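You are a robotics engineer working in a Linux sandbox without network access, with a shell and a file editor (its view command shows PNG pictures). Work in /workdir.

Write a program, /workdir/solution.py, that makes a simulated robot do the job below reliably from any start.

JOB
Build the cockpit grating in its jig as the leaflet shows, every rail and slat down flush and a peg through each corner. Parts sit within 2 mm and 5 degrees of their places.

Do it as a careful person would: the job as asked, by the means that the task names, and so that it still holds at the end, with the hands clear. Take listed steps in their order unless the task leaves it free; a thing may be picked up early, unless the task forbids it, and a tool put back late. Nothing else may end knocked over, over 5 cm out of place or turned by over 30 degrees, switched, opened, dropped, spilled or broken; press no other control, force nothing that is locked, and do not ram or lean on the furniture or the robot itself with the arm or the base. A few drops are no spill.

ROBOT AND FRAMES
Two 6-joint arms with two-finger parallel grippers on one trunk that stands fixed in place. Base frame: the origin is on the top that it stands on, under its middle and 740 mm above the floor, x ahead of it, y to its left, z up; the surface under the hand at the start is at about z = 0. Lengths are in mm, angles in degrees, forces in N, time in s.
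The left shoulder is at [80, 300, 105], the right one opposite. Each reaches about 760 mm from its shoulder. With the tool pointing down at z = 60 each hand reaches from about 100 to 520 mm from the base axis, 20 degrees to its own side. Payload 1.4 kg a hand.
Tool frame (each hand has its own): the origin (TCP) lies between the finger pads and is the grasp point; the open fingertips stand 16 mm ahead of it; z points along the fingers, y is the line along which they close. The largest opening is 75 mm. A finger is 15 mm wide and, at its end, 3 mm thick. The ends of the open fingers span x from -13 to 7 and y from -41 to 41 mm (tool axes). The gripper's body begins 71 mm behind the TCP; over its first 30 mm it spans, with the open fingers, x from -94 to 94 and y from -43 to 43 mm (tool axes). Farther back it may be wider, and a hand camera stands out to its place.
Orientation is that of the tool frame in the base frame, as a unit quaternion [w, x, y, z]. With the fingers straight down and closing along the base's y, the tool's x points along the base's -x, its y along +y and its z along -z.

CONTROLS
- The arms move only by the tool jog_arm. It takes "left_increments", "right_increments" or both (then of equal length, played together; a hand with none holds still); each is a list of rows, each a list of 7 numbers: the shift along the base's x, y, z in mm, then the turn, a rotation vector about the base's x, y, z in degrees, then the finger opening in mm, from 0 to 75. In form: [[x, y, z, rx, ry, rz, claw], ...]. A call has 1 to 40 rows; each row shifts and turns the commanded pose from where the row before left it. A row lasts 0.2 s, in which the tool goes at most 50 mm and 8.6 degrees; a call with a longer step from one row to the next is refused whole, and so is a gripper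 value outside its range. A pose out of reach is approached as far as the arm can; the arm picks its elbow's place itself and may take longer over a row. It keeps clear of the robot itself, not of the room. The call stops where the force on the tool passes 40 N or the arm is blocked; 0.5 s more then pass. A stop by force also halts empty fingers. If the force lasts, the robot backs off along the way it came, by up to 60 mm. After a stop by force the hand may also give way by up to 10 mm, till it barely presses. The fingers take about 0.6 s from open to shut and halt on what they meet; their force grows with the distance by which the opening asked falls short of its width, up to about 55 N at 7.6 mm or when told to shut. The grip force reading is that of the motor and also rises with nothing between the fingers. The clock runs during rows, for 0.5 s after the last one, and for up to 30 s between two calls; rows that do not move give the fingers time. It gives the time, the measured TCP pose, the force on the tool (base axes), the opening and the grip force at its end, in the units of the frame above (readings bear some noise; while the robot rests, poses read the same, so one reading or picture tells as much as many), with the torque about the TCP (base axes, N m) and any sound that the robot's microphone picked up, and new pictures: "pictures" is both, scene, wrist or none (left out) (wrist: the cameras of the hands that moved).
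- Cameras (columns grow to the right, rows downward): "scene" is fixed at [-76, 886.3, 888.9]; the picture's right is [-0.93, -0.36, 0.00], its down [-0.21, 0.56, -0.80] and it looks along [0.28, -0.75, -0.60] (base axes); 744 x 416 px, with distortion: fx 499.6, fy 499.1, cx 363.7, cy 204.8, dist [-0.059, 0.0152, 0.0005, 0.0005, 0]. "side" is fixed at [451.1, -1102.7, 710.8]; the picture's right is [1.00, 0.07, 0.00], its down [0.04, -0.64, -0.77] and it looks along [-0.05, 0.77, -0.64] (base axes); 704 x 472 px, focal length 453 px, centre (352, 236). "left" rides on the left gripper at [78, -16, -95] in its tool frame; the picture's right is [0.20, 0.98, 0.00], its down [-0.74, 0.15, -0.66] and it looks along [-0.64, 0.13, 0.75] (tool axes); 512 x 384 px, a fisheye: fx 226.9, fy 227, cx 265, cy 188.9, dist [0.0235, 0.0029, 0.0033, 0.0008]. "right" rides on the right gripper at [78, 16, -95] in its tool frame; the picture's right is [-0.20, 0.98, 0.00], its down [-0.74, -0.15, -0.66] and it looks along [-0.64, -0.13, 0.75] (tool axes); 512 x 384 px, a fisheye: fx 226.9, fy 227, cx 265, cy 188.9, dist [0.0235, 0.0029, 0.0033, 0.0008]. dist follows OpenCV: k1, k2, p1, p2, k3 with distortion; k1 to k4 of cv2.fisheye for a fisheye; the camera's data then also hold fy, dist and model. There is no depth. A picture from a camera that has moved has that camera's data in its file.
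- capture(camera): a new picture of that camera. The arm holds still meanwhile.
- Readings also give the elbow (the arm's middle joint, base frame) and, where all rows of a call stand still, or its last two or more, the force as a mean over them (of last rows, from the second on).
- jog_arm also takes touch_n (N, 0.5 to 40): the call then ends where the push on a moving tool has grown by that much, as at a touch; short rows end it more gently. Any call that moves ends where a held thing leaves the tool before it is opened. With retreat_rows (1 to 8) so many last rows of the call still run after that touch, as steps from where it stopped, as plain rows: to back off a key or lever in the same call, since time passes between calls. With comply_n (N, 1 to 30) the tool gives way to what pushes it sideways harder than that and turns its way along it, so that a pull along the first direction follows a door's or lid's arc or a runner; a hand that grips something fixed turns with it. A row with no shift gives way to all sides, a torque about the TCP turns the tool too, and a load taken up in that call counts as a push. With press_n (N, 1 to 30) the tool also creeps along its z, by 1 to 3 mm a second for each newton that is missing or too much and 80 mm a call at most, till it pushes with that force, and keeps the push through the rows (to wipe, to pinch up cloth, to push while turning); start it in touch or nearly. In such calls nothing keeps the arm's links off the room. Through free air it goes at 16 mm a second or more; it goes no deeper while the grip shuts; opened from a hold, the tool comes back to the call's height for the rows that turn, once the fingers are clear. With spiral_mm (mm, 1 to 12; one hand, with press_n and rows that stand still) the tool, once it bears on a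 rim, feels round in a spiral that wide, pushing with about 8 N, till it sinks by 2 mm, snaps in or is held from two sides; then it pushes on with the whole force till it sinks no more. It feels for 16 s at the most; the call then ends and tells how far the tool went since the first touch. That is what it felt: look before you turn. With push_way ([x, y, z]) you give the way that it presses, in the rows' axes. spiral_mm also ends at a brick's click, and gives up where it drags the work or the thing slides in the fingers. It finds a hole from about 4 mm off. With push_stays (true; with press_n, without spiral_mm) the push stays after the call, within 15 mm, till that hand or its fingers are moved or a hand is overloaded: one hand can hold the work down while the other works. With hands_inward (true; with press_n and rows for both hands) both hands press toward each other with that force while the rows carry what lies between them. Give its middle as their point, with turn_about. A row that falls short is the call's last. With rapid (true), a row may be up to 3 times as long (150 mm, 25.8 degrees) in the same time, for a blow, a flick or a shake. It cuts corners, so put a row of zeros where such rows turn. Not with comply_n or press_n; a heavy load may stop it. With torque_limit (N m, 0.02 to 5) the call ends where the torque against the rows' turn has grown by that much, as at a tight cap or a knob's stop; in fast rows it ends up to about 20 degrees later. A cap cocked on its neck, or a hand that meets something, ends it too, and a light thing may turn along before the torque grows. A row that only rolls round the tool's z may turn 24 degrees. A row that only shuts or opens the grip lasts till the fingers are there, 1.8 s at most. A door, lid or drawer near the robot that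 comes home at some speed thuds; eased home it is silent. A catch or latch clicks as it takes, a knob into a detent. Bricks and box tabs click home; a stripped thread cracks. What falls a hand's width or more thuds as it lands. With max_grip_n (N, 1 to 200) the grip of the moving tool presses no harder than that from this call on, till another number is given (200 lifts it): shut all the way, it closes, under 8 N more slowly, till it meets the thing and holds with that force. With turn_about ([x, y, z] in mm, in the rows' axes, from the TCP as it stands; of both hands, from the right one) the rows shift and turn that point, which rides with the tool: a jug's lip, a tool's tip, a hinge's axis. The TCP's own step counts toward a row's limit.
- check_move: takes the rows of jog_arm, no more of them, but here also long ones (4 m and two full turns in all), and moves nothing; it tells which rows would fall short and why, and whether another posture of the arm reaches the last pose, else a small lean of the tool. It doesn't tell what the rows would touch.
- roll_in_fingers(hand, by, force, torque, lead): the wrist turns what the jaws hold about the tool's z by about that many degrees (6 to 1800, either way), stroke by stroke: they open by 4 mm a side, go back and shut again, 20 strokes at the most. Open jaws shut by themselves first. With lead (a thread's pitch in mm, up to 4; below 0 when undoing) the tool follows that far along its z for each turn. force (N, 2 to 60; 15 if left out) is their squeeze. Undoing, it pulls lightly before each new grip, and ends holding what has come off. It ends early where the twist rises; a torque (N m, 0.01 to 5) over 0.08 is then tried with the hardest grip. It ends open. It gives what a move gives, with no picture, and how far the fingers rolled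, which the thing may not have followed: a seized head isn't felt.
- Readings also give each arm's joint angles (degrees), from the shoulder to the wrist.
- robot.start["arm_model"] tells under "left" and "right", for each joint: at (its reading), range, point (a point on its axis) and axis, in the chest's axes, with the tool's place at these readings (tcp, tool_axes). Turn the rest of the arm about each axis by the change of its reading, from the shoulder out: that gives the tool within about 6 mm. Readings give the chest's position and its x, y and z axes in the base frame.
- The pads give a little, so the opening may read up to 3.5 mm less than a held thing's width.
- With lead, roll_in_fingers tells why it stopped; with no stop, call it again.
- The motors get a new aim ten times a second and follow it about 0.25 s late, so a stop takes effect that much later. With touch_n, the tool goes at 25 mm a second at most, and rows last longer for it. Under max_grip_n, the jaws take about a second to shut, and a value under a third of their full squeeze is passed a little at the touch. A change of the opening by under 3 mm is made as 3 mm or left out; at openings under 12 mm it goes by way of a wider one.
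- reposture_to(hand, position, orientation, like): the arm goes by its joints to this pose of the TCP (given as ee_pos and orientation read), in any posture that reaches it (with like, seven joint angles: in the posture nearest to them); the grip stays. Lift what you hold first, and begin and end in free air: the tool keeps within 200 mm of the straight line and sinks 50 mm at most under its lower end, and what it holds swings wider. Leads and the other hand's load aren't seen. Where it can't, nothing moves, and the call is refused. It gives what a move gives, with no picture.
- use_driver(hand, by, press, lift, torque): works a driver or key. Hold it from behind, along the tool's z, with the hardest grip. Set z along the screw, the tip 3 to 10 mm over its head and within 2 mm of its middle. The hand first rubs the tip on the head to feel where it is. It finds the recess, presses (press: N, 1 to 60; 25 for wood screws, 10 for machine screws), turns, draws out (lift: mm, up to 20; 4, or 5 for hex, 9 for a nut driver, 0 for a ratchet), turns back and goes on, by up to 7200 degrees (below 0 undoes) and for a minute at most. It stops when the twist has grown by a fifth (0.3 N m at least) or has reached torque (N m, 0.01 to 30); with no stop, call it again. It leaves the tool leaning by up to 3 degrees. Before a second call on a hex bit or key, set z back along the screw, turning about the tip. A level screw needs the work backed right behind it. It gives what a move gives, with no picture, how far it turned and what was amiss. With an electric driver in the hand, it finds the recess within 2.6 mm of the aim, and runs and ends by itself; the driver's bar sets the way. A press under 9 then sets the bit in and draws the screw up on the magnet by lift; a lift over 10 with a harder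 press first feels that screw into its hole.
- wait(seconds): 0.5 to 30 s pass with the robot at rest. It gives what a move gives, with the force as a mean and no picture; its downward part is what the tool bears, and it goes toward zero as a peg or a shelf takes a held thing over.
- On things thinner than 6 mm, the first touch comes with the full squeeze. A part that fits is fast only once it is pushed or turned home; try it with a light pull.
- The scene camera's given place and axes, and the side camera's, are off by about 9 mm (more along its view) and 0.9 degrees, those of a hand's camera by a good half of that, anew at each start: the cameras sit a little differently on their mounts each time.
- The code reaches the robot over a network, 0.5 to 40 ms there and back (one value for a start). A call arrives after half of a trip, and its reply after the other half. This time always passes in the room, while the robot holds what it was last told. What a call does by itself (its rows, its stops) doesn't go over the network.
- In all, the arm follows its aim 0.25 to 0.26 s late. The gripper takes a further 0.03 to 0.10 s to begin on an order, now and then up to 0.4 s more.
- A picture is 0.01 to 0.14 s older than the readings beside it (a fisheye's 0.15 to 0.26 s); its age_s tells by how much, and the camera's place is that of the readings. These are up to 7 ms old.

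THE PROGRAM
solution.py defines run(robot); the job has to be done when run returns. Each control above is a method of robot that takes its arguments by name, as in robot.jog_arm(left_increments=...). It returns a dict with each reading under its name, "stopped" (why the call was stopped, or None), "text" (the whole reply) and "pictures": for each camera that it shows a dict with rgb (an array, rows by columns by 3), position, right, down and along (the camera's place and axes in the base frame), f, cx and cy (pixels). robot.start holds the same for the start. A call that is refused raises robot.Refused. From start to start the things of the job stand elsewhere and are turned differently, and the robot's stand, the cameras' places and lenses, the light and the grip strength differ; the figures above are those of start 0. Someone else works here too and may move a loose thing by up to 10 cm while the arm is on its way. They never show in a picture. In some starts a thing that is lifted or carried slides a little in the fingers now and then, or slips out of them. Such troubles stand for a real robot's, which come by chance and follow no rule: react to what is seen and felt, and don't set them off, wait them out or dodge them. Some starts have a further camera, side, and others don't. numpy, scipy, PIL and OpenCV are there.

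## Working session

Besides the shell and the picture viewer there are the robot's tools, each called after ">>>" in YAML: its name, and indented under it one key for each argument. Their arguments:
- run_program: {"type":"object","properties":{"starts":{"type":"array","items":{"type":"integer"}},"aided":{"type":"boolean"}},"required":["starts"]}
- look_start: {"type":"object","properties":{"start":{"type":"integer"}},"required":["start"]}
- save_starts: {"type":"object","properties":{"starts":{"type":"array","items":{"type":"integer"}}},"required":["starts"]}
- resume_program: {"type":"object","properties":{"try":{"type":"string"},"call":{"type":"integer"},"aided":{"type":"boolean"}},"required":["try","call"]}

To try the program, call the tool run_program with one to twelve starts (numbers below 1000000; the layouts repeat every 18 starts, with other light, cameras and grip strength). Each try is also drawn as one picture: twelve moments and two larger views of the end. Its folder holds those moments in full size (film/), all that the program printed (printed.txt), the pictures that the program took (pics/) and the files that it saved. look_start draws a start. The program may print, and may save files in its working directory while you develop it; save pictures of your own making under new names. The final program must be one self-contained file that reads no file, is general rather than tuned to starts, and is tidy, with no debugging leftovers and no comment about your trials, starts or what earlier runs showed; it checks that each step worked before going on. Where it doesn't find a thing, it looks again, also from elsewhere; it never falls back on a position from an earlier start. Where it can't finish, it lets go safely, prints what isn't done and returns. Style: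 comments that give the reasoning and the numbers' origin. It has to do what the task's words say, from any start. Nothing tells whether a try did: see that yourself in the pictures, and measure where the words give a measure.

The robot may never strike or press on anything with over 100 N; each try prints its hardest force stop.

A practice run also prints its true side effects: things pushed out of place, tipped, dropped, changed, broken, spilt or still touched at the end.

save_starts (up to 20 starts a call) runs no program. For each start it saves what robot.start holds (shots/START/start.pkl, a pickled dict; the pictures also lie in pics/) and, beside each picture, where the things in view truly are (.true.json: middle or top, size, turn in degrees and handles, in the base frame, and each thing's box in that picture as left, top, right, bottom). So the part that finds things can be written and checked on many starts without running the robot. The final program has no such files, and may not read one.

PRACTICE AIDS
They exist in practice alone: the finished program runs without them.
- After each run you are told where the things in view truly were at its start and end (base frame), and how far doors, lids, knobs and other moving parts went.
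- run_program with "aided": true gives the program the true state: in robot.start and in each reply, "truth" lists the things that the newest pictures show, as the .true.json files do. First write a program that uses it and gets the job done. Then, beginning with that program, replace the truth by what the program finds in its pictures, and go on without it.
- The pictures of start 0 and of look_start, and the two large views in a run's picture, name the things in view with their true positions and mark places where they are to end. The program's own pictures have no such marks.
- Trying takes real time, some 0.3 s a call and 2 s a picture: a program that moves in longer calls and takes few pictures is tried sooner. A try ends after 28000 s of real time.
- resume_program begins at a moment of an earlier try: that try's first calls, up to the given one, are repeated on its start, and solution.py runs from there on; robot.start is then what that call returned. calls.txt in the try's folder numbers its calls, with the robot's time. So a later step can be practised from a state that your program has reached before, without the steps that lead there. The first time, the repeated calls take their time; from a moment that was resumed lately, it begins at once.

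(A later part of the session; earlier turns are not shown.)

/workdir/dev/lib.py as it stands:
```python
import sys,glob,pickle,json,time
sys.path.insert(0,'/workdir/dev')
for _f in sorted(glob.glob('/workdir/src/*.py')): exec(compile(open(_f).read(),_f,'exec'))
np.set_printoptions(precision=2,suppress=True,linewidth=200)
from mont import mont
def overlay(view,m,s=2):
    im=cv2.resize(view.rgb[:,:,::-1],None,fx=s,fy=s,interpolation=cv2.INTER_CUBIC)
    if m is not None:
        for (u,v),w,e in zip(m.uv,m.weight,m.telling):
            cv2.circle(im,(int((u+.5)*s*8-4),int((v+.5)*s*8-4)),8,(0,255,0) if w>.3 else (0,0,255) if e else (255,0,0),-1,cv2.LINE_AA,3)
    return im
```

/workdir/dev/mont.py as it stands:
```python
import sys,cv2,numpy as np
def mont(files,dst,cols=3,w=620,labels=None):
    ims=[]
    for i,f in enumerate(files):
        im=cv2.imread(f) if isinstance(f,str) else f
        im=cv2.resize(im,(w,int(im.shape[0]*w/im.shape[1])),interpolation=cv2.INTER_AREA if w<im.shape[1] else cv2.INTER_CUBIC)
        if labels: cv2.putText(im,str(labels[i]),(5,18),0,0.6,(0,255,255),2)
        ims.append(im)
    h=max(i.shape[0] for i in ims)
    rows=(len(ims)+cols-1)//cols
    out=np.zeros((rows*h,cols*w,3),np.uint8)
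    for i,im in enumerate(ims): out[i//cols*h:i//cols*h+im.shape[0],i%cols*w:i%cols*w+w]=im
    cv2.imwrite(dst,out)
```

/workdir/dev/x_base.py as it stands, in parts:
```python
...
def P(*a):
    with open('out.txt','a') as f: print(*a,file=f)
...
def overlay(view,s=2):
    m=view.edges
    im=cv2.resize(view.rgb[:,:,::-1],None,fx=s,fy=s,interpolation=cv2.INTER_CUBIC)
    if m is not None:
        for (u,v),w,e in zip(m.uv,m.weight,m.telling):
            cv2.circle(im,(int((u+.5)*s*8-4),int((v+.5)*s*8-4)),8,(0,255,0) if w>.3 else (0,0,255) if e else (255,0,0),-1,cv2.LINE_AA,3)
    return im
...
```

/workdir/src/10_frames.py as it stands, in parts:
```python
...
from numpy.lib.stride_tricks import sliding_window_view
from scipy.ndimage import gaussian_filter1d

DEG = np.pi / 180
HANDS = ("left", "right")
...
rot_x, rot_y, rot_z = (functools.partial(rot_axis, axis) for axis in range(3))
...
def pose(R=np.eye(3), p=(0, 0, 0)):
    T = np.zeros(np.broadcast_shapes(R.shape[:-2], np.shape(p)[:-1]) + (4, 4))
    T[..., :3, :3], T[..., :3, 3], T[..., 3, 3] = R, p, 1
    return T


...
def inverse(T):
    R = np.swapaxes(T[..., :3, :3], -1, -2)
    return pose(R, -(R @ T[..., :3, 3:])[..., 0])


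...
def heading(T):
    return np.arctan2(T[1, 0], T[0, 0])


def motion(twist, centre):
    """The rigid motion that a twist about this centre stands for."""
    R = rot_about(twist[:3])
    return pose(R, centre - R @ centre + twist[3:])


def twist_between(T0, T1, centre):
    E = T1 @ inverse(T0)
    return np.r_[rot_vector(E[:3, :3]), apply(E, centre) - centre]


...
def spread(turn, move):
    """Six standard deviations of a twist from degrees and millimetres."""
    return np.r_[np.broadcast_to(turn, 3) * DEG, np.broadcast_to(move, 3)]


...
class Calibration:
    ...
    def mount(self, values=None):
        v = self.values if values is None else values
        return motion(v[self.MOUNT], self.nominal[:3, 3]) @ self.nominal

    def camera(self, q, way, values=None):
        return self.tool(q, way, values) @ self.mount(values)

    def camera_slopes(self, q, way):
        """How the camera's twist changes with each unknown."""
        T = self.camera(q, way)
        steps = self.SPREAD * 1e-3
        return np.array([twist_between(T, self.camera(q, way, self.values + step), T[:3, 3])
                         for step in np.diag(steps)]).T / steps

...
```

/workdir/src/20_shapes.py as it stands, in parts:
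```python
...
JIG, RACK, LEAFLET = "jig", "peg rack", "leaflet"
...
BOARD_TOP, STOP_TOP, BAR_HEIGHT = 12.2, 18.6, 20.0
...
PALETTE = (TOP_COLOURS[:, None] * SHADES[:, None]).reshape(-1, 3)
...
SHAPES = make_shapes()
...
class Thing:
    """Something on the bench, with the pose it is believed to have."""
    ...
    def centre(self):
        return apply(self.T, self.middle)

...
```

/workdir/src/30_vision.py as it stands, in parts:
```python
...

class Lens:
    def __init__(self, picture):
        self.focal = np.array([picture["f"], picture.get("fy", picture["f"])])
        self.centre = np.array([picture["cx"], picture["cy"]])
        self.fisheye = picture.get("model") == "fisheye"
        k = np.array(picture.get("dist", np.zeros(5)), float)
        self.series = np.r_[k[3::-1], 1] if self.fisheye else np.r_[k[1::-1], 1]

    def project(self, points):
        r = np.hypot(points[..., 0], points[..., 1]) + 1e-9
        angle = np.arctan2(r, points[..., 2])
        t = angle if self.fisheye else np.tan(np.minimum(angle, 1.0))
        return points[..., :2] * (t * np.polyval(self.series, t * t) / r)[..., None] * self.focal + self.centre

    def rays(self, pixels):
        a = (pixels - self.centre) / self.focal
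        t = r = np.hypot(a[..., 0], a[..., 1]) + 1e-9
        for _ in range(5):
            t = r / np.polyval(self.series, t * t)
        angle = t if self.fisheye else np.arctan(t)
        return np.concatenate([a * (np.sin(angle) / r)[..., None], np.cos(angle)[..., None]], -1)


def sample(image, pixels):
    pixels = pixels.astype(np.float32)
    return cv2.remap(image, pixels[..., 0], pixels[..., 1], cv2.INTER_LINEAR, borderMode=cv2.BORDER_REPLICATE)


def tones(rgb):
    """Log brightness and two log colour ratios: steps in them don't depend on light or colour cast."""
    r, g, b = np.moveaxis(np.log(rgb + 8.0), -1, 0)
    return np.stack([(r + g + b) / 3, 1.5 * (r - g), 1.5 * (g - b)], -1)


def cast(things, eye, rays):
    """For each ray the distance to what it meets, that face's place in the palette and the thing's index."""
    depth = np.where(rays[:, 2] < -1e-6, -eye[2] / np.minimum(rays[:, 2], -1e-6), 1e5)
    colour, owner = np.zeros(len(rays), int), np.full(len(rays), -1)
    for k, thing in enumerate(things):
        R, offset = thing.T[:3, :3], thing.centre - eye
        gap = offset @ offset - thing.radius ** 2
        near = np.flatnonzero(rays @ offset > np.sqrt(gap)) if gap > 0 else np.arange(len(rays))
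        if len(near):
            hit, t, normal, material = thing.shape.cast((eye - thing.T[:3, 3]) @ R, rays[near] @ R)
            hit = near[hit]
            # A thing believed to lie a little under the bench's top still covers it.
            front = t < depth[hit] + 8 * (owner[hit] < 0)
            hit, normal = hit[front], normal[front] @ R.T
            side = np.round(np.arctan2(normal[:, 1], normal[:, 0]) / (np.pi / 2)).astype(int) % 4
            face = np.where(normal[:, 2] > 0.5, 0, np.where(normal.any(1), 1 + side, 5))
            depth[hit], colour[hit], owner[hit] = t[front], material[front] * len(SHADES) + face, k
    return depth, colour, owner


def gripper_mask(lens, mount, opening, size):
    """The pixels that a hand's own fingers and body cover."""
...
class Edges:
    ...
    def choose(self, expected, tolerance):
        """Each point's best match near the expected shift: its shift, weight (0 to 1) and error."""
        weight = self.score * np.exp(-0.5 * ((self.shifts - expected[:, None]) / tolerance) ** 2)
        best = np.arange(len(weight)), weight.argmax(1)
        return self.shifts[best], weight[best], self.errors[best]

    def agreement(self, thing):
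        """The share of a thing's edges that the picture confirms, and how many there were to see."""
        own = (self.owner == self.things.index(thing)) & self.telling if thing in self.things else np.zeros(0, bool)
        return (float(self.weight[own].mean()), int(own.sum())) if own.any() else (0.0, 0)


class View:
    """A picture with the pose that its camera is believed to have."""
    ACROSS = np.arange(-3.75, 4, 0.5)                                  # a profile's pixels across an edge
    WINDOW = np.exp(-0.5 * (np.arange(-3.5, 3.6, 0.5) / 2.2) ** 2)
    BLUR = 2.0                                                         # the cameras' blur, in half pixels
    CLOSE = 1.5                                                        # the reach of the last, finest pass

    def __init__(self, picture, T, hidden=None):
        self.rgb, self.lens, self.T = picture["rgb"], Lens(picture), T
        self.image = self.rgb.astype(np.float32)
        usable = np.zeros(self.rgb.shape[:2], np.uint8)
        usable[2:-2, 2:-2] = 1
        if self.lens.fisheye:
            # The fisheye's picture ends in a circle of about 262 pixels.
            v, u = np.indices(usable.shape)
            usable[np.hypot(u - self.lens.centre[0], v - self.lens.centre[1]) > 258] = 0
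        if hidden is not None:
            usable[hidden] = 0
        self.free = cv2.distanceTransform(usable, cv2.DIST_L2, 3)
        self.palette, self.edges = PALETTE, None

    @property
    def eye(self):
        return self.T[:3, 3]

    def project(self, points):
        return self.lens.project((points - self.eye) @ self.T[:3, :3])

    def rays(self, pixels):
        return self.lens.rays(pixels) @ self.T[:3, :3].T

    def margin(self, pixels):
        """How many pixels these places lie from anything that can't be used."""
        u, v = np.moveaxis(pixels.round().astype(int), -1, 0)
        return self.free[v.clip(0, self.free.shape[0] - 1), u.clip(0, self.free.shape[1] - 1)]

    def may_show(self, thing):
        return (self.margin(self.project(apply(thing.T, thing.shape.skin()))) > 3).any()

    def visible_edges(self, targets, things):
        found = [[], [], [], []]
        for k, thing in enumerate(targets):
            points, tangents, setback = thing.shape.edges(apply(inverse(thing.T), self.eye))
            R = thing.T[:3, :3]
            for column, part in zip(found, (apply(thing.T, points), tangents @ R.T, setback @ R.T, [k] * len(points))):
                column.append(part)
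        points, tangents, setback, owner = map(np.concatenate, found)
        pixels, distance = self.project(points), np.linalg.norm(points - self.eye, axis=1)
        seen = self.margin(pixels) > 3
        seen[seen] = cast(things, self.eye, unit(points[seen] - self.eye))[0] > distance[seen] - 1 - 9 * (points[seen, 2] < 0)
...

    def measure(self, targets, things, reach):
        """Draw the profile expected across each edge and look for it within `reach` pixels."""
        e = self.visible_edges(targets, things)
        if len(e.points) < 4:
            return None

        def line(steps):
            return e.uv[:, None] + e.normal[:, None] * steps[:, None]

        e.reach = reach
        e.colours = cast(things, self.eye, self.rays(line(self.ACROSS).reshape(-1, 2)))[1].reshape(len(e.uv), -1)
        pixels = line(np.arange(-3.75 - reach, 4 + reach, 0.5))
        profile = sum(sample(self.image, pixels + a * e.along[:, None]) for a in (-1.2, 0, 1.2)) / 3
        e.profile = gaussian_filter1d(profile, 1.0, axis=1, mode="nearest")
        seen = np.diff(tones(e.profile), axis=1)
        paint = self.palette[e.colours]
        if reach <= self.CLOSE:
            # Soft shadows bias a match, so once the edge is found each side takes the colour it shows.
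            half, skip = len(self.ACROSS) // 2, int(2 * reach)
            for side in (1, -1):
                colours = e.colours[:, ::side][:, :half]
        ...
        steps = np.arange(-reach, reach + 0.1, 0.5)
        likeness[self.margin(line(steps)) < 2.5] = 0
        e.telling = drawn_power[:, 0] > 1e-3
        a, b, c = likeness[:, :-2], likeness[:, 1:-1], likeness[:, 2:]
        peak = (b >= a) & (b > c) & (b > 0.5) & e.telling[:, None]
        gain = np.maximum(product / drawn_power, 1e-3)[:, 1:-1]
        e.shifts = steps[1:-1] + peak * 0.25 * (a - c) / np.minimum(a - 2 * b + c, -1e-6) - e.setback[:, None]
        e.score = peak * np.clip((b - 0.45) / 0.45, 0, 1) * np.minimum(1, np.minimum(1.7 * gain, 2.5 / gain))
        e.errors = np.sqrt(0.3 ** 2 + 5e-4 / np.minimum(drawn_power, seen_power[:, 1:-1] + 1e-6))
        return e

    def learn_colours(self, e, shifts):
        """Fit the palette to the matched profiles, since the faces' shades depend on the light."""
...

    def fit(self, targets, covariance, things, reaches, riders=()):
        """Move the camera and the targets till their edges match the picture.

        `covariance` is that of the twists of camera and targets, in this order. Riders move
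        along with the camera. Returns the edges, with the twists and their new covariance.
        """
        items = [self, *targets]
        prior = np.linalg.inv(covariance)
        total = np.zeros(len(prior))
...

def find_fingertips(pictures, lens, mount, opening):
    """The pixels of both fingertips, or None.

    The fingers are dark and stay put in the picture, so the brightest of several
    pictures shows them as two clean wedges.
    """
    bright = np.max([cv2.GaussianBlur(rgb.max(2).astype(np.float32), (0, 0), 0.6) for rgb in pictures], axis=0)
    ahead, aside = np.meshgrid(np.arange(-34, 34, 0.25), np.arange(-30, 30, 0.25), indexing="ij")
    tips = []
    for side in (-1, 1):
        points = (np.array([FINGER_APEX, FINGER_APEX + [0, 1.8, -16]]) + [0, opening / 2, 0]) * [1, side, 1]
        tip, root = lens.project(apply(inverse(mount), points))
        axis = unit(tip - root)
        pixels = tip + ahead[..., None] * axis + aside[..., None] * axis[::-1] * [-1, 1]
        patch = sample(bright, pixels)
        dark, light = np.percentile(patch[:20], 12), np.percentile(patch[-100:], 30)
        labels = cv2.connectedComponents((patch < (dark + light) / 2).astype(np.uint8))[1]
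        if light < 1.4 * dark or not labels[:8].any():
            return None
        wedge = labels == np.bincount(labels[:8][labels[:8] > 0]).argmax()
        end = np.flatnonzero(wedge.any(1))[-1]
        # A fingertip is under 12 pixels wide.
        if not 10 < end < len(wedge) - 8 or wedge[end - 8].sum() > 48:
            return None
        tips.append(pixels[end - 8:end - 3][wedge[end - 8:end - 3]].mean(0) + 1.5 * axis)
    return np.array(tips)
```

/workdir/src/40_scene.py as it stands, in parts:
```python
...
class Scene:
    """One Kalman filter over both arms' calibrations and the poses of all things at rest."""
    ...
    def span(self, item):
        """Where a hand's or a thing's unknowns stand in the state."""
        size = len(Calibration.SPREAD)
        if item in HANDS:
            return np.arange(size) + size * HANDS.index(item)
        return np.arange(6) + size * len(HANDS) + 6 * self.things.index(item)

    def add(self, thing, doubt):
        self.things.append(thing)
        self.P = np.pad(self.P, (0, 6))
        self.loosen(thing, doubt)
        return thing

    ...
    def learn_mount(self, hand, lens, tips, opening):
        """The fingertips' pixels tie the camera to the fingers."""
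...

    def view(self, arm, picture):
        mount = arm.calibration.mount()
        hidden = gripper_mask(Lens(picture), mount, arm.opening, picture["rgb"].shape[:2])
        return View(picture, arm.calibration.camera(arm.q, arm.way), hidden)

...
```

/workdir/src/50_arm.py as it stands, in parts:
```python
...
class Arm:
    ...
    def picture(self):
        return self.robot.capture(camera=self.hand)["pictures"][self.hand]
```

View /workdir/dev/a.png

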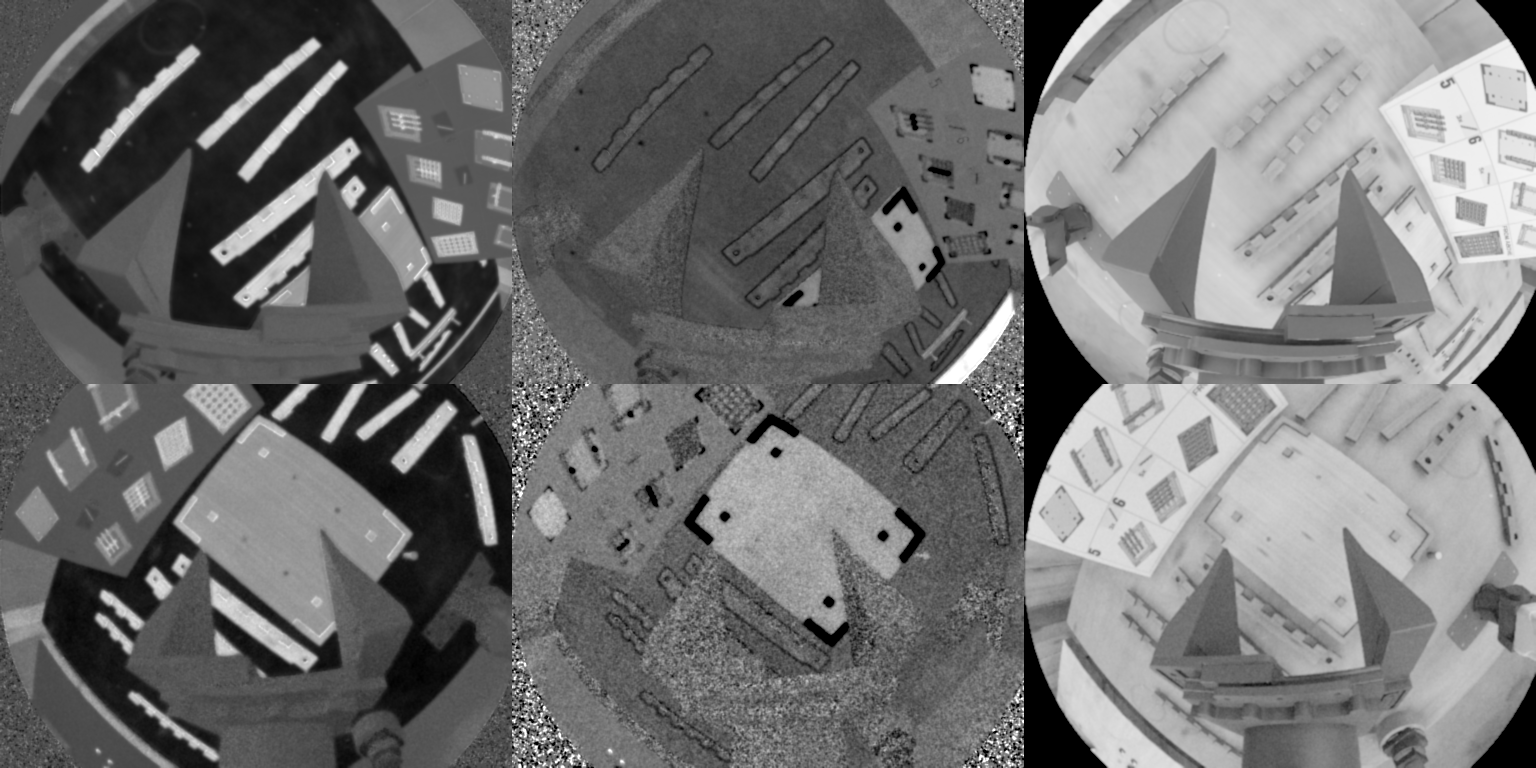

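```bash
cd /workdir && python - <<'E'
s=open('src/30_vision.py').read()
a=s.index("class View:");b=s.index("    @property\n    def eye(self):")
s=s[:a]+'''class View:
    """A hand camera's picture, the arm's readings with it, and the pose the camera is believed to have."""
    ACROSS = np.arange(-3.75, 4, 0.5)                                  # a profile's pixels across an edge
    WINDOW = np.exp(-0.5 * (np.arange(-3.5, 3.6, 0.5) / 2.2) ** 2)
    BLUR = 2.0                                                         # the cameras' blur, in half pixels
    CLOSE = 1.5                                                        # the reach of the last, finest pass

    def __init__(self, picture, calibration, q, way, opening):
        self.rgb, self.lens = picture["rgb"], Lens(picture)
        self.calibration, self.q, self.way, self.opening = calibration, q, way, opening
        self.palette, self.edges = PALETTE, None
        self.reset()

    def reset(self):
        """Take the camera's pose, and what its own hand hides, from the calibration as it stands."""
        self.T = self.calibration.camera(self.q, self.way)
        self.hidden = gripper_mask(self.lens, self.calibration.mount(), self.opening, self.rgb.shape[:2])
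        v, u = np.indices(self.hidden.shape)
        # The fisheye's picture ends in a circle of about 262 pixels.
        usable = ~self.hidden & (np.hypot(u - self.lens.centre[0], v - self.lens.centre[1]) < 258)
        usable = np.pad(usable[2:-2, 2:-2], 2).astype(np.uint8)
        self.free = cv2.distanceTransform(usable, cv2.DIST_L2, 3)

    @functools.cached_property
    def stuff(self):
        """For each pixel how much it looks like bench, any wood, teak, pale wood and paper (0 to 255).

        The fingers are neutral grey, which takes out the colour cast. Against them the two colour
        ratios sum to -0.35 on the bench, 0.63 on pale wood and 1.0 on teak, and only pale wood has
        the second above the first, by 0.17.
        """
        tone = tones(cv2.GaussianBlur(self.rgb.astype(np.float32), (0, 0), 0.6))
        light, a, b = np.moveaxis(tone, -1, 0)
        grey = np.median(tone[self.hidden & (light > 2.8) & (light < 4.5)], axis=0)
        warmth, yellow = a + b - grey[1] - grey[2], cv2.blur(b - a - grey[2] + grey[1], (3, 3))
        bench, wood = ramp(warmth, -0.08, -0.22), ramp(warmth, 0.05, 0.5)
        pale = wood * ramp(yellow, 0.05, 0.12)
        paper = (1 - bench) * ramp(warmth, 0.35, 0.2) * ramp(light - grey[0], 1.0, 1.25)
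        paper = cv2.morphologyEx(paper, cv2.MORPH_CLOSE, np.ones((25, 25), np.uint8))
        return (np.stack([bench, wood, wood - pale, pale, paper]) * 255).astype(np.uint8)

'''+s[b:]
s=s.replace('''def cast(things, eye, rays):''','''def ramp(values, zero, one):
    return np.clip((values - zero) / (one - zero), 0, 1)


def cast(things, eye, rays):''')
s=s.replace('''    def measure(self, targets, things, reach):
        """Draw the profile expected across each edge and look for it within `reach` pixels."""
        e = self.visible_edges(targets, things)
        if len(e.points) < 4:
            return None

''','''    def measure(self, e, things, reach):
        """Draw the profile expected across each edge and look for it within `reach` pixels."""
''')
s=s.replace("        profile = sum(sample(self.image, pixels","        image = self.rgb.astype(np.float32)\n        profile = sum(sample(image, pixels")
s=s.replace('''np.minimum(drawn_power, seen_power[:, 1:-1] + 1e-6))
        return e
''','''np.minimum(drawn_power, seen_power[:, 1:-1] + 1e-6))
''')
a=s.index("    def fit(self, targets");b=s.index("def find_fingertips")
s=s[:a]+'''    def fit(self, targets, covariance, things, riders=()):
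        """Move the camera and the targets till their edges match the picture.

        `covariance` is that of the twists of camera and targets, in this order; it also sets how far
        off the edges are sought at first. Riders move along with the camera. Returns the edges, with
        the twists and their new covariance, or None if nothing is in view.
        """
        items = [self, *targets]
        prior = np.linalg.inv(covariance)
        total, reach = np.zeros(len(prior)), None
        while reach != self.CLOSE:
            e = self.visible_edges(targets, things)
            if len(e.points) < 4:
                return None
            centres = [self.eye.copy()] + [thing.centre for thing in targets]
            J = np.zeros((len(e.points), len(prior)))
            J[:, :6] = -np.c_[np.cross(e.points - self.eye, e.slope), e.slope]
            for k, thing in enumerate(targets):
                own = e.owner == k
                J[own, 6 * k + 6:6 * k + 12] = np.c_[np.cross(e.points[own] - centres[k + 1], e.slope[own]), e.slope[own]]
                if thing in riders:
                    J[own, :6] = 0
            if reach is None:
                variance = ((J @ covariance) * J).sum(1)
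                far = 2.5 * np.sqrt(np.bincount(e.owner, variance) / np.maximum(np.bincount(e.owner), 1))[e.owner]
                reach = np.ceil(np.clip(far.max(), 4, 28))
            else:
                reach = max(np.floor(0.6 * reach), 2.5) if reach > 2.5 else self.CLOSE
            self.measure(e, things, reach)
            step, limit = np.zeros(len(prior)), np.minimum(reach, np.maximum(far_of(e.owner), 4))
            for tolerance in np.geomspace(np.maximum(0.6 * limit, 1), np.maximum(0.15 * limit, 0.8), 7):
                shifts, e.weight, errors = e.choose(J @ step, tolerance)
                # Neighbouring points err alike, so six of them count as one.
                weights = e.weight / (errors ** 2 + (0.25 * tolerance) ** 2) / 6
                information = (J.T * weights) @ J + prior
                step = np.linalg.solve(information, J.T @ (weights * shifts) - prior @ total)
            total += step
            moves = [motion(twist, centre) for twist, centre in zip(step.reshape(-1, 6), centres)]
            for item, move in zip(items, moves):
                item.T = (moves[0] @ move if item in riders else move) @ item.T
            if reach > self.CLOSE:
                edges = e
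                if reach <= 5:
                    self.learn_colours(e, shifts)
        edges.twists, edges.covariance = total, np.linalg.inv(information)
        return edges


'''.replace('''far = 2.5 * np.sqrt(np.bincount(e.owner, variance) / np.maximum(np.bincount(e.owner), 1))[e.owner]
                reach = np.ceil(np.clip(far.max(), 4, 28))''','''counts = np.bincount(e.owner, minlength=len(targets))
                far = np.clip(2.5 * np.sqrt(np.bincount(e.owner, variance, len(targets)) / (counts + 1)), 4, 28)
                reach = np.ceil(far.max())''').replace("np.maximum(far_of(e.owner), 4)","far[e.owner]")+s[b:]
s=s.replace("expected[:, None]) / tolerance) ** 2)","expected[:, None]) / tolerance[:, None]) ** 2)")
s=s.replace('''        self.fisheye = picture.get("model") == "fisheye"
        k = np.array(picture.get("dist", np.zeros(5)), float)
        self.series = np.r_[k[3::-1], 1] if self.fisheye else np.r_[k[1::-1], 1]
''','''        self.series = np.r_[picture["dist"][3::-1], 1]
''').replace('''        angle = np.arctan2(r, points[..., 2])
        t = angle if self.fisheye else np.tan(np.minimum(angle, 1.0))
''','''        t = np.arctan2(r, points[..., 2])
''').replace('''        angle = t if self.fisheye else np.arctan(t)
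        return np.concatenate([a * (np.sin(angle) / r)[..., None], np.cos(angle)[..., None]], -1)''','''        return np.concatenate([a * (np.sin(t) / r)[..., None], np.cos(t)[..., None]], -1)''').replace('''class Lens:
''','''class Lens:
    """A hand camera's fisheye."""

''')
open('src/30_vision.py','w').write(s)

s=open('src/40_scene.py').read()
a=s.index("    def view(self, arm, picture):")
s=s[:a]+'''    def slopes(self, view, targets):
        """How the twists of the view's camera and of the targets follow from the state."""
        H = np.zeros((6 + 6 * len(targets), len(self.P)))
        H[:6, self.span(view.calibration.hand)] = view.calibration.camera_slopes(view.q, view.way)
        for k, thing in enumerate(targets):
            H[np.arange(6) + 6 * k + 6, self.span(thing)] = 1
        return H

    def place_roughly(self, view, thing, T):
        """Learn that the view, with its pose as it stands, shows the thing about at T."""
        H = self.slopes(view, [thing])
        carried = H[3:6] + np.cross(H[:3].T, thing.centre - view.eye).T
        rows = np.r_[H[6:9] - H[:3], H[9:] - carried][2:5]
        self.measure(rows, twist_between(thing.T, T, thing.centre)[2:5], np.array([3 * DEG, 8, 8]))

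    def observe(self, view, load=None):
        """Fit a view and learn from it. The load of its hand is fitted too."""
        view.reset()
        targets = [thing for thing in self.things if view.may_show(thing)]
        riders = [load.thing] if load else []
        H = self.slopes(view, targets)
        prior = H @ self.P @ H.T
        prior[:6, :6] += np.diag(self.JITTER ** 2)
        n, joint = len(prior), prior
        if load:
            load.thing.T = view.T @ load.grasp
            turn = np.kron(np.eye(2), view.T[:3, :3])
            joint = block_diag(prior, turn @ load.doubt @ turn.T)
        before = [thing.T for thing in targets]
        view.edges = view.fit(targets + riders, joint, self.things + riders, riders) if targets + riders else None
        for thing, T in zip(targets, before):
            thing.T = T
        if view.edges:
            gain = np.linalg.solve(prior, H @ self.P).T
            self.step(gain @ view.edges.twists[:n])
            self.P -= gain @ (prior - view.edges.covariance[:n, :n]) @ gain.T
            self.P = (self.P + self.P.T) / 2
            if load:
                load.grasp = inverse(view.T) @ load.thing.T
                load.doubt = turn.T @ view.edges.covariance[n:, n:] @ turn
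'''
open('src/40_scene.py','w').write(s)
s=open('src/10_frames.py').read()
s=s.replace("from scipy.ndimage import","from scipy.linalg import block_diag\nfrom scipy.ndimage import")
open('src/10_frames.py','w').write(s)
E
cat > src/45_search.py <<'E'
# ---------------------------------------------------------------- finding things

IS_BENCH, IS_WOOD, IS_TEAK, IS_PALE, IS_PAPER = range(5)


class Chart:
    """A grid over all of the bench that the arms can reach."""
    LOW, HIGH = np.array([-250.0, -1150]), np.array([1000.0, 1150])

    def __init__(self, cell):
        self.cell = cell
        axes = [np.arange(a, b, cell) for a, b in zip(self.LOW, self.HIGH)]
        self.xy = np.stack(np.meshgrid(*axes, indexing="ij"), -1)
        self.size = self.xy.shape[:2]

    def index(self, points):
        cells = np.nan_to_num((points[..., :2] - self.LOW) / self.cell + 0.5).astype(int)
        return cells[..., 0].clip(0, self.size[0] - 1), cells[..., 1].clip(0, self.size[1] - 1)

    def outline(self, points):
        """The cells under the convex hull of these points."""
        mask = np.zeros(self.size, np.uint8)
        corners = ((points[:, :2] - self.LOW) / self.cell * 16)[:, ::-1].round().astype(np.int32)
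        return cv2.fillConvexPoly(mask, cv2.convexHull(corners), 1, shift=4) > 0

    def grow(self, image, by):
        size = 2 * round(by / self.cell) + 1
        disc = cv2.getStructuringElement(cv2.MORPH_ELLIPSE, (size, size))
        return cv2.dilate(image.astype(np.float32), disc).astype(image.dtype)

    def paint(self, views, stuff, heights, screens=()):
        """For each cell how much it looks like this stuff at all of these heights; 0.5 where unseen.

        What stands upright covers its cell at each height, whereas its slanted image beside the cell
        doesn't. Near views from above count most. Screens are tall things that hide the bench.
        """
        total, weights = np.zeros(self.size), np.zeros(self.size)
        for view in views:
            near = np.nonzero(np.hypot(*np.moveaxis(self.xy - view.eye[:2], -1, 0)) < 1.9 * view.eye[2])
            value, weight = 1.0, 1.0
            for z in heights:
                points = np.c_[self.xy[near], np.full(len(near[0]), z)]
                pixels = view.project(points)
                value = np.minimum(value, look_up(view.stuff[stuff], pixels) / 255)
                weight = weight * ramp(view.margin(pixels), 2, 6)
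            distance = np.linalg.norm(points - view.eye, axis=1)
            if screens:
                weight *= cast(screens, view.eye, (points - view.eye) / distance[:, None])[2] < 0
            weight *= (view.eye[2] / distance) ** 3 * (350 / distance) ** 2
            total[near] += weight * value
            weights[near] += weight
        return (total + 0.5e-3) / (weights + 1e-3)

    def match(self, layers, centres, template, angles):
        """Lay a template on each centre at each angle; the best score (0 to 1) of each, and its pose.

        A template's rows are x, y, layer and weight, which is negative where the layer is to be empty.
        """
        cells = np.flatnonzero(centres)
        weights = (template[:, 3] / np.abs(template[:, 3]).sum()).astype(np.float32)
        flat = np.array(layers, np.float32).ravel() - 0.5
        scores = np.zeros((len(angles), len(cells)))
        for row, angle in zip(scores, angles):
            steps = (template[:, :2] @ rot_z(angle)[:2, :2].T / self.cell).round()
            offsets = (steps @ [self.size[1], 1] + template[:, 2] * centres.size).astype(int)
            row += 0.5 + flat.take(cells[:, None] + offsets, mode="clip") @ weights
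        places = np.c_[self.xy.reshape(-1, 2)[cells], 0 * cells]
        return scores.max(0), pose(rot_z(angles[scores.argmax(0)]), places)


def group(xs, ys, weight, layer=0):
    """Rows of a template that share this weight."""
    points = np.array(list(itertools.product(xs, ys)), float)
    return np.c_[points, np.tile([layer, weight / len(points)], (len(points), 1))]


def oblong(length, width, gap):
    """The template of an oblong whose edges are tested `gap` inside and outside."""
    x, y, both = length / 2, width / 2, np.array([-1, 1])
    along, across = np.linspace(gap - x, x - gap, 14), np.linspace(gap - y, y - gap, 3)
    return np.concatenate([group(along, across, 0.3), group(along, both * (y + gap), -0.3),
                           *(group(both * (x + k * gap), across, -np.sign(k) * 0.1) for k in (-2.5, -1, 1, 2.5))])


def sight_jig(view):
    """How well one view shows the jig's board, and where it seems to lie."""
    chart = Chart(8.0)
    board = chart.paint([view], IS_PALE, [BOARD_TOP])
    centres = cv2.blur(board, (15, 15)) > 0.6
    if not centres.any():
        return 0.0, None
    scores, poses = chart.match([board], centres, oblong(*2 * SHAPES[JIG].hi[:2], 16), np.arange(-90, 90, 3) * DEG)
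    return scores.max(), poses[scores.argmax()]
E
python - <<'E'
s=open('/workdir/src/30_vision.py').read()
s=s.replace('''def tones(rgb):''','''def look_up(image, pixels):
    """As `sample`, for a list of any length."""
    padded = np.pad(pixels, ((0, 1000 - len(pixels) % 1000), (0, 0)))
    return sample(image, padded.reshape(-1, 1000, 2)).ravel()[:len(pixels)]


def tones(rgb):''')
open('/workdir/src/30_vision.py','w').write(s)
E
cat > dev/t15.py <<'E'
exec(open('/workdir/dev/lib.py').read())
def load(f):
    scene=Scene();S=pickle.load(open(f,'rb'))
    return scene,[View(s['picture'],scene.calibrations[s['hand']],s['q'],s['way'],s['opening']) for s in S]
def boot(scene,views):
    jig=None
    for h in HANDS:
        own=[v for v in views if v.calibration.hand==h];c=scene.calibrations[h]
        tips=find_fingertips([v.rgb for v in own],own[0].lens,c.mount(),own[0].opening)
        if tips is not None: scene.learn_mount(h,own[0].lens,tips,own[0].opening)
        for v in own: v.reset()
        t=time.time();S=[sight_jig(v) for v in own];k=int(np.argmax([s[0] for s in S]));print(h,tips is not None,np.array([s[0] for s in S]),S[k][1][:2,3],heading(S[k][1])/DEG,time.time()-t)
        if jig is None: jig=scene.add(Thing(JIG,S[k][1]),spread([.01,.01,30],[100,100,.05]))
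        scene.place_roughly(own[k],jig,S[k][1])
        for i in np.argsort([-s[0] for s in S]):
            v=own[i];t=time.time();scene.observe(v)
            if v.edges: print('  ',i,'%.2f/%d'%v.edges.agreement(jig),v.edges.twists[:6]/spread(1,1),jig.T[:2,3],'%.2fs'%(time.time()-t))
    return jig
if __name__=='__main__':
  for n in (0,6,10):
    scene,views=load(f'runs/016_start{n}/survey.pkl');jig=boot(scene,views)
    for v in views: v.reset()
    if n==0:
        ch=Chart(2.5);t=time.time()
        ims=[ch.paint(views,IS_TEAK,[5,15]),ch.paint(views,IS_WOOD,[6,17,28]),ch.paint(views,IS_BENCH,[0]),ch.paint(views,IS_PAPER,[10])];print(time.time()-t)
        mont([cv2.cvtColor((i[::-1,::-1]*255).astype(np.uint8),cv2.COLOR_GRAY2BGR) for i in ims],'dev/a.png',2,920)
E
python dev/t15.py
```

```text
left True [0.58 0.   0.62 0.8  0.65 0.63 0.6 ] [ 382. -166.] 3.0 0.10169029235839844
   3 0.88/346 [-0.04 -1.51  0.02 -0.39 -0.06 -1.96] [ 404.67 -183.08] 0.10s
   4 0.88/268 [-0.9   0.26 -1.63 -5.04  1.45  5.28] [ 395.18 -187.45] 0.07s
   5 0.74/152 [-0.04 -0.27 -0.18 -1.34 -0.94  0.85] [ 393.98 -187.57] 0.04s
   2 0.88/182 [-0.72  1.37  0.06  2.47  0.99 -3.47] [ 393.44 -188.08] 0.05s
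right True [0.67 0.61 0.77 0.   0.75 0.79 0.75] [ 406. -206.] -3.0 0.10326647758483887
   5 0.88/503 [ 1.31  2.09 -1.91  5.4  -8.19 -0.5 ] [ 389.06 -190.12] 0.13s
   2 0.91/436 [ 0.08 -0.19 -0.45 -0.38 -1.96  0.6 ] [ 389.3  -189.72] 0.11s
   6 0.78/429 [ 0.57 -0.21 -0.07 -1.55  1.08 -1.76] [ 388.33 -190.18] 0.07s
   4 0.91/300 [-0.28 -0.29  0.06  0.   -0.06  0.2 ] [ 387.77 -190.09] 0.05s
   0 0.73/132 [ 0.03 -0.12 -0.2   0.17  0.28  0.17] [ 387.48 -190.19] 0.03s
   1 0.92/79 [ 0.16  0.07 -0.04 -0.65 -0.   -0.17] [ 387.22 -190.7 ] 0.02s
   3 0.79/98 [ 0.01 -0.23  0.16  0.71  0.37  0.28] [ 387.27 -190.52] 0.03s
2.272564649581909
left True [0.71 0.   0.   0.84 0.   0.63 0.69] [ 390. -262.] 6.0 0.08681368827819824
   3 0.38/590 [  1.83  -7.75  -1.48  -3.76  -6.96 -35.91] [ 421.3  -250.58] 0.17s
   2 0.45/87 [-2.33 -1.44  1.43 -2.35  3.5  -1.67] [ 429.19 -248.58] 0.04s
right True [0.   0.68 0.84 0.   0.67 0.86 0.83] [ 398. -302.] -6.0 0.0957486629486084
   5 0.76/444 [-2.42 -1.86  0.06 -2.84  6.81  1.4 ] [ 411.25 -274.53] 0.11s
   2 0.73/398 [-3.95  3.17  0.67 23.5   1.68  2.19] [ 409.27 -275.46] 0.11s
   6 0.81/500 [ 0.88 -0.48  0.01 -3.86 -0.67 -2.84] [ 407.46 -276.84] 0.07s
   1 0.82/149 [ 0.42 -0.15 -0.13 -0.8  -0.65  0.27] [ 407.01 -277.  ] 0.03s
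   4 0.23/75 [-0.27 -0.47  0.16  0.64  0.19  0.64] [ 406.69 -276.72] 0.02s
left True [0.61 0.65 0.85 0.   0.76 0.8  0.75] [390. 202.] -3.0 0.09403252601623535
   2 0.79/464 [ 1.33  1.46 -0.25  0.5  -0.15 -1.05] [391.5  202.45] 0.12s
   5 0.78/475 [-2.28  1.79  1.63  2.48  2.79  0.05] [385.53 208.06] 0.13s
   4 0.79/324 [ 0.68 -0.2  -0.12 -2.62 -1.06  0.46] [383.43 207.64] 0.05s
   6 0.75/456 [-0.03  0.04  0.03  0.13  0.15 -0.53] [383.42 207.63] 0.06s
   1 0.71/101 [-0.16 -0.25  0.29 -0.35  0.66  0.12] [383.39 208.59] 0.03s
   0 0.88/130 [ 0.23 -0.05  0.32  0.33 -0.98  0.47] [383.45 208.82] 0.03s
   3 0.88/110 [ 0.09 -0.15 -0.29 -1.33 -0.37 -0.26] [382.62 207.62] 0.03s
right True [0.62 0.   0.63 0.98 0.64 0.68 0.61] [398. 234.] 0.0 0.08906698226928711
   3 0.82/537 [-0.34 -1.66  0.68 -3.56  4.59 -3.83] [385.05 209.64] 0.14s
   5 0.81/182 [ 1.95 -0.75 -0.25 -3.71 -2.14  1.5 ] [382.72 207.29] 0.05s
   4 0.86/252 [-0.04  0.15  0.02  1.29 -0.41 -0.04] [382.93 208.48] 0.04s
   2 0.78/203 [-0.11  0.95 -0.24  2.16 -0.13 -1.5 ] [382.82 208.81] 0.04s
   6 0.81/138 [ 0.05 -0.17  0.15 -0.96 -0.47 -0.54] [382.96 209.  ] 0.03s
```

```bash
cd /workdir && python - <<'E'
s=open('src/30_vision.py').read()
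s=s.replace('''    def fit(self, targets, covariance, things, riders=()):
''','''    def best_fit(self, targets, covariance, things, riders=(), tries=1):
        """Fit from the believed poses and from others that are likely too, and keep the best."""
        items = [self, *targets]
        before, fits = [item.T for item in items], []
        draws = np.random.default_rng(0).normal(size=(tries, len(covariance))) @ np.linalg.cholesky(covariance).T
        draws[0] = 0
        for start in draws:
            edges = self.fit(targets, covariance, things, riders, start)
            if edges:
                fits.append((edges.support, edges, [item.T for item in items]))
            for item, T in zip(items, before):
                item.T = T
        _, edges, after = max(fits, key=lambda fit: fit[0], default=(0, None, before))
        for item, T in zip(items, after):
            item.T = T
        return edges

    def fit(self, targets, covariance, things, riders, start):
''')
s=s.replace('''        items = [self, *targets]
        prior = np.linalg.inv(covariance)
        total, reach = np.zeros(len(prior)), None
''','''        def advance(twists):
            middles = [self.eye] + [thing.centre for thing in targets]
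            moves = [motion(twist, middle) for twist, middle in zip(twists.reshape(-1, 6), middles)]
            for item, move in zip([self, *targets], moves):
                item.T = (moves[0] @ move if item in riders else move) @ item.T

        prior = np.linalg.inv(covariance)
        total, reach = start.copy(), None
        advance(start)
''')
s=s.replace('''            centres = [self.eye.copy()] + [thing.centre for thing in targets]
            J = np.zeros''','''            J = np.zeros''').replace("e.points[own] - centres[k + 1]","e.points[own] - thing.centre")
s=s.replace('''            moves = [motion(twist, centre) for twist, centre in zip(step.reshape(-1, 6), centres)]
            for item, move in zip(items, moves):
                item.T = (moves[0] @ move if item in riders else move) @ item.T
            if reach > self.CLOSE:''','''            advance(step)
            if reach > self.CLOSE:''')
s=s.replace('''        edges.twists, edges.covariance = total, np.linalg.inv(information)
''','''        edges.twists, edges.covariance = total, np.linalg.inv(information)
        edges.support = (edges.weight[edges.telling] - 0.3).sum() - total @ prior @ total / 2
''')
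open('src/30_vision.py','w').write(s)
s=open('src/40_scene.py').read()
s=s.replace("def observe(self, view, load=None):","def observe(self, view, load=None, tries=1):")
s=s.replace("view.edges = view.fit(targets + riders, joint, self.things + riders, riders) if targets + riders else None","view.edges = view.best_fit(targets + riders, joint, self.things + riders, riders, tries) if len(joint) > 6 else None")
open('src/40_scene.py','w').write(s)
s=open('dev/t15.py').read()
s=s.replace("v=own[i];t=time.time();scene.observe(v)","v=own[i];t=time.time();scene.observe(v,tries=8 if i==k else 3)").replace("for n in (0,6,10):","for n in (6,0):")
open('dev/t15.py','w').write(s)
E
python dev/t15.py | head -9
```

```text
left True [0.71 0.   0.   0.84 0.   0.63 0.69] [ 390. -262.] 6.0 0.09286808967590332
   3 0.38/590 [  2.09  -7.5   -1.41  -3.65  -7.04 -36.26] [ 423.04 -248.94] 1.17s
   2 0.43/82 [-2.48 -1.64  1.56 -2.46  4.4  -1.74] [ 430.9  -247.19] 0.11s
right True [0.   0.68 0.84 0.   0.67 0.86 0.83] [ 398. -302.] -6.0 0.09559226036071777
   5 0.76/444 [-2.39 -1.76  0.2  -2.72  6.83  1.21] [ 411.05 -273.89] 0.85s
   2 0.73/398 [-3.84  3.06  0.63 22.59  1.65  2.13] [ 409.1 -274.8] 0.31s
   6 0.81/500 [ 0.88 -0.47  0.02 -3.72 -0.69 -2.84] [ 407.35 -276.11] 0.18s
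   1 0.82/149 [ 0.43 -0.15 -0.14 -0.81 -0.67  0.25] [ 406.88 -276.3 ] 0.07s
   4 0.23/74 [-0.27 -0.46  0.16  0.6   0.17  0.62] [ 406.55 -276.02] 0.05s
```

View /workdir/dev/a.png

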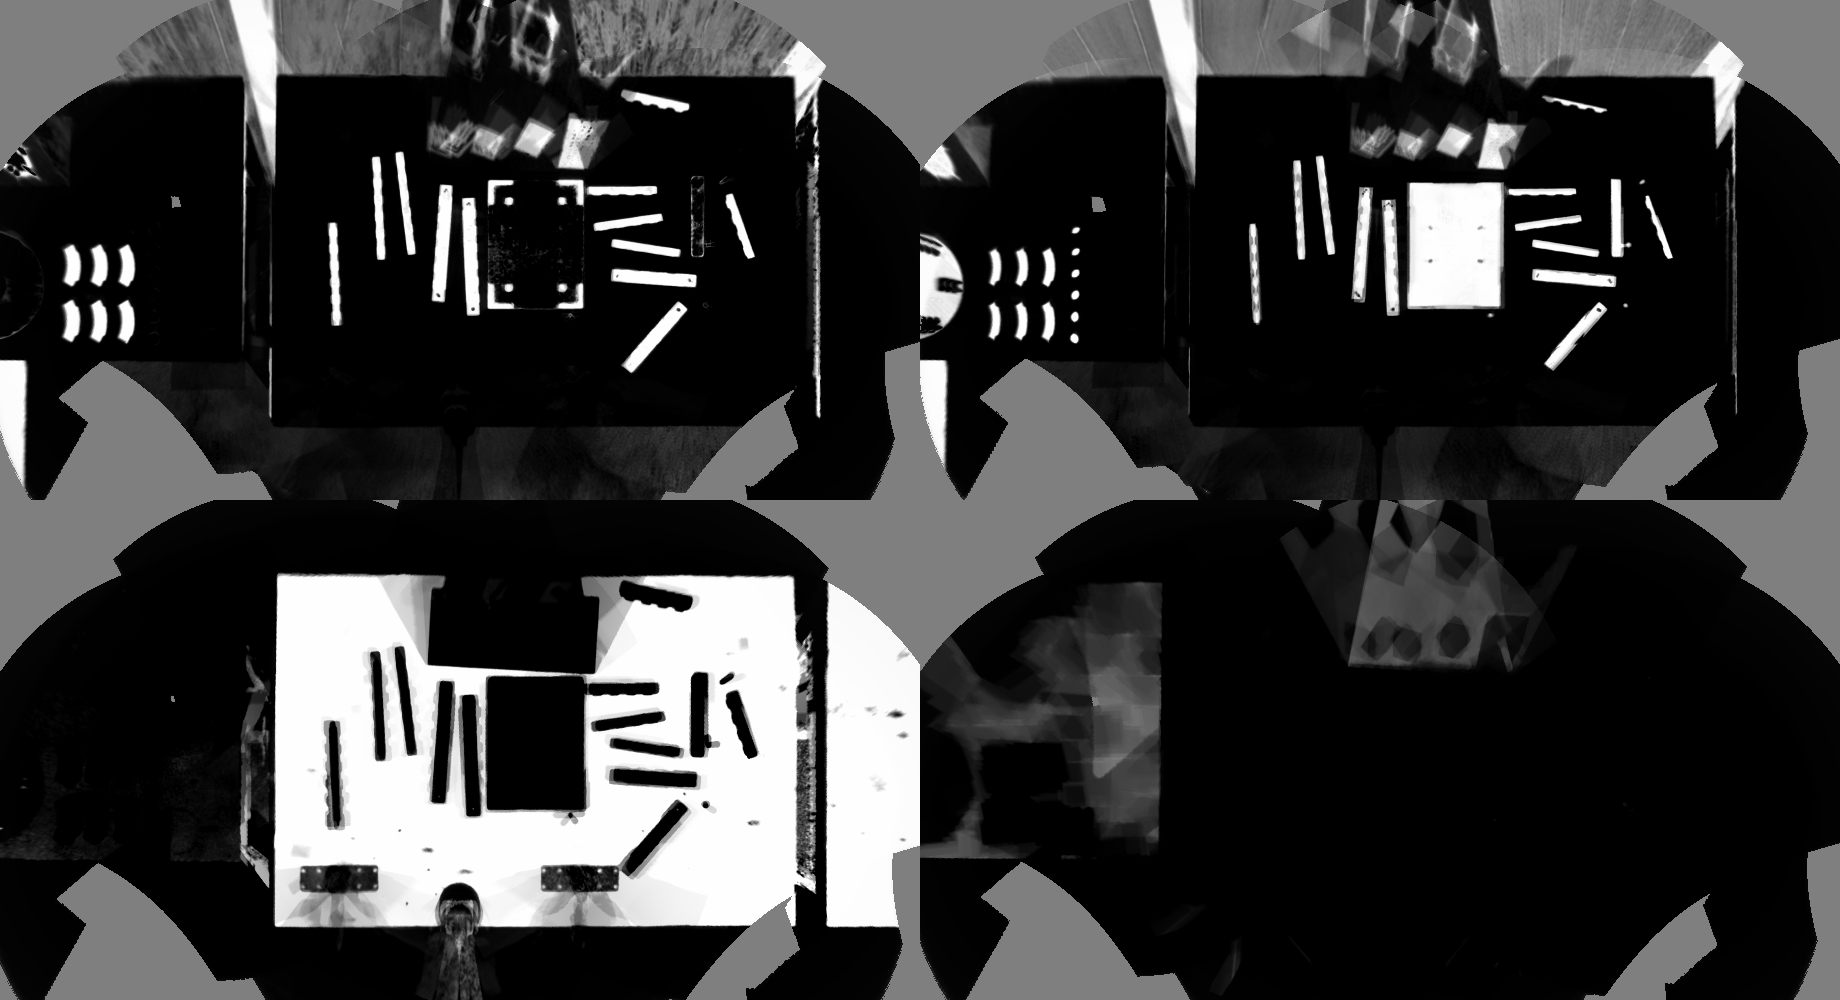

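```bash
cd /workdir && sed -i 's/ramp(light - grey\[0\], 1.0, 1.25)/ramp(light - grey[0], 0.65, 0.95)/' src/30_vision.py && cat > dev/t16.py <<'E'
__name__='x';exec(open('/workdir/dev/t15.py').read())
scene,views=load(f'runs/016_start6/survey.pkl');jig=boot(scene,views)
mont([overlay(views[i],views[i].edges) for i in (3,9)],'dev/a.png',2,700)
E
python dev/t16.py >/dev/null
```

```text
(no output)
```

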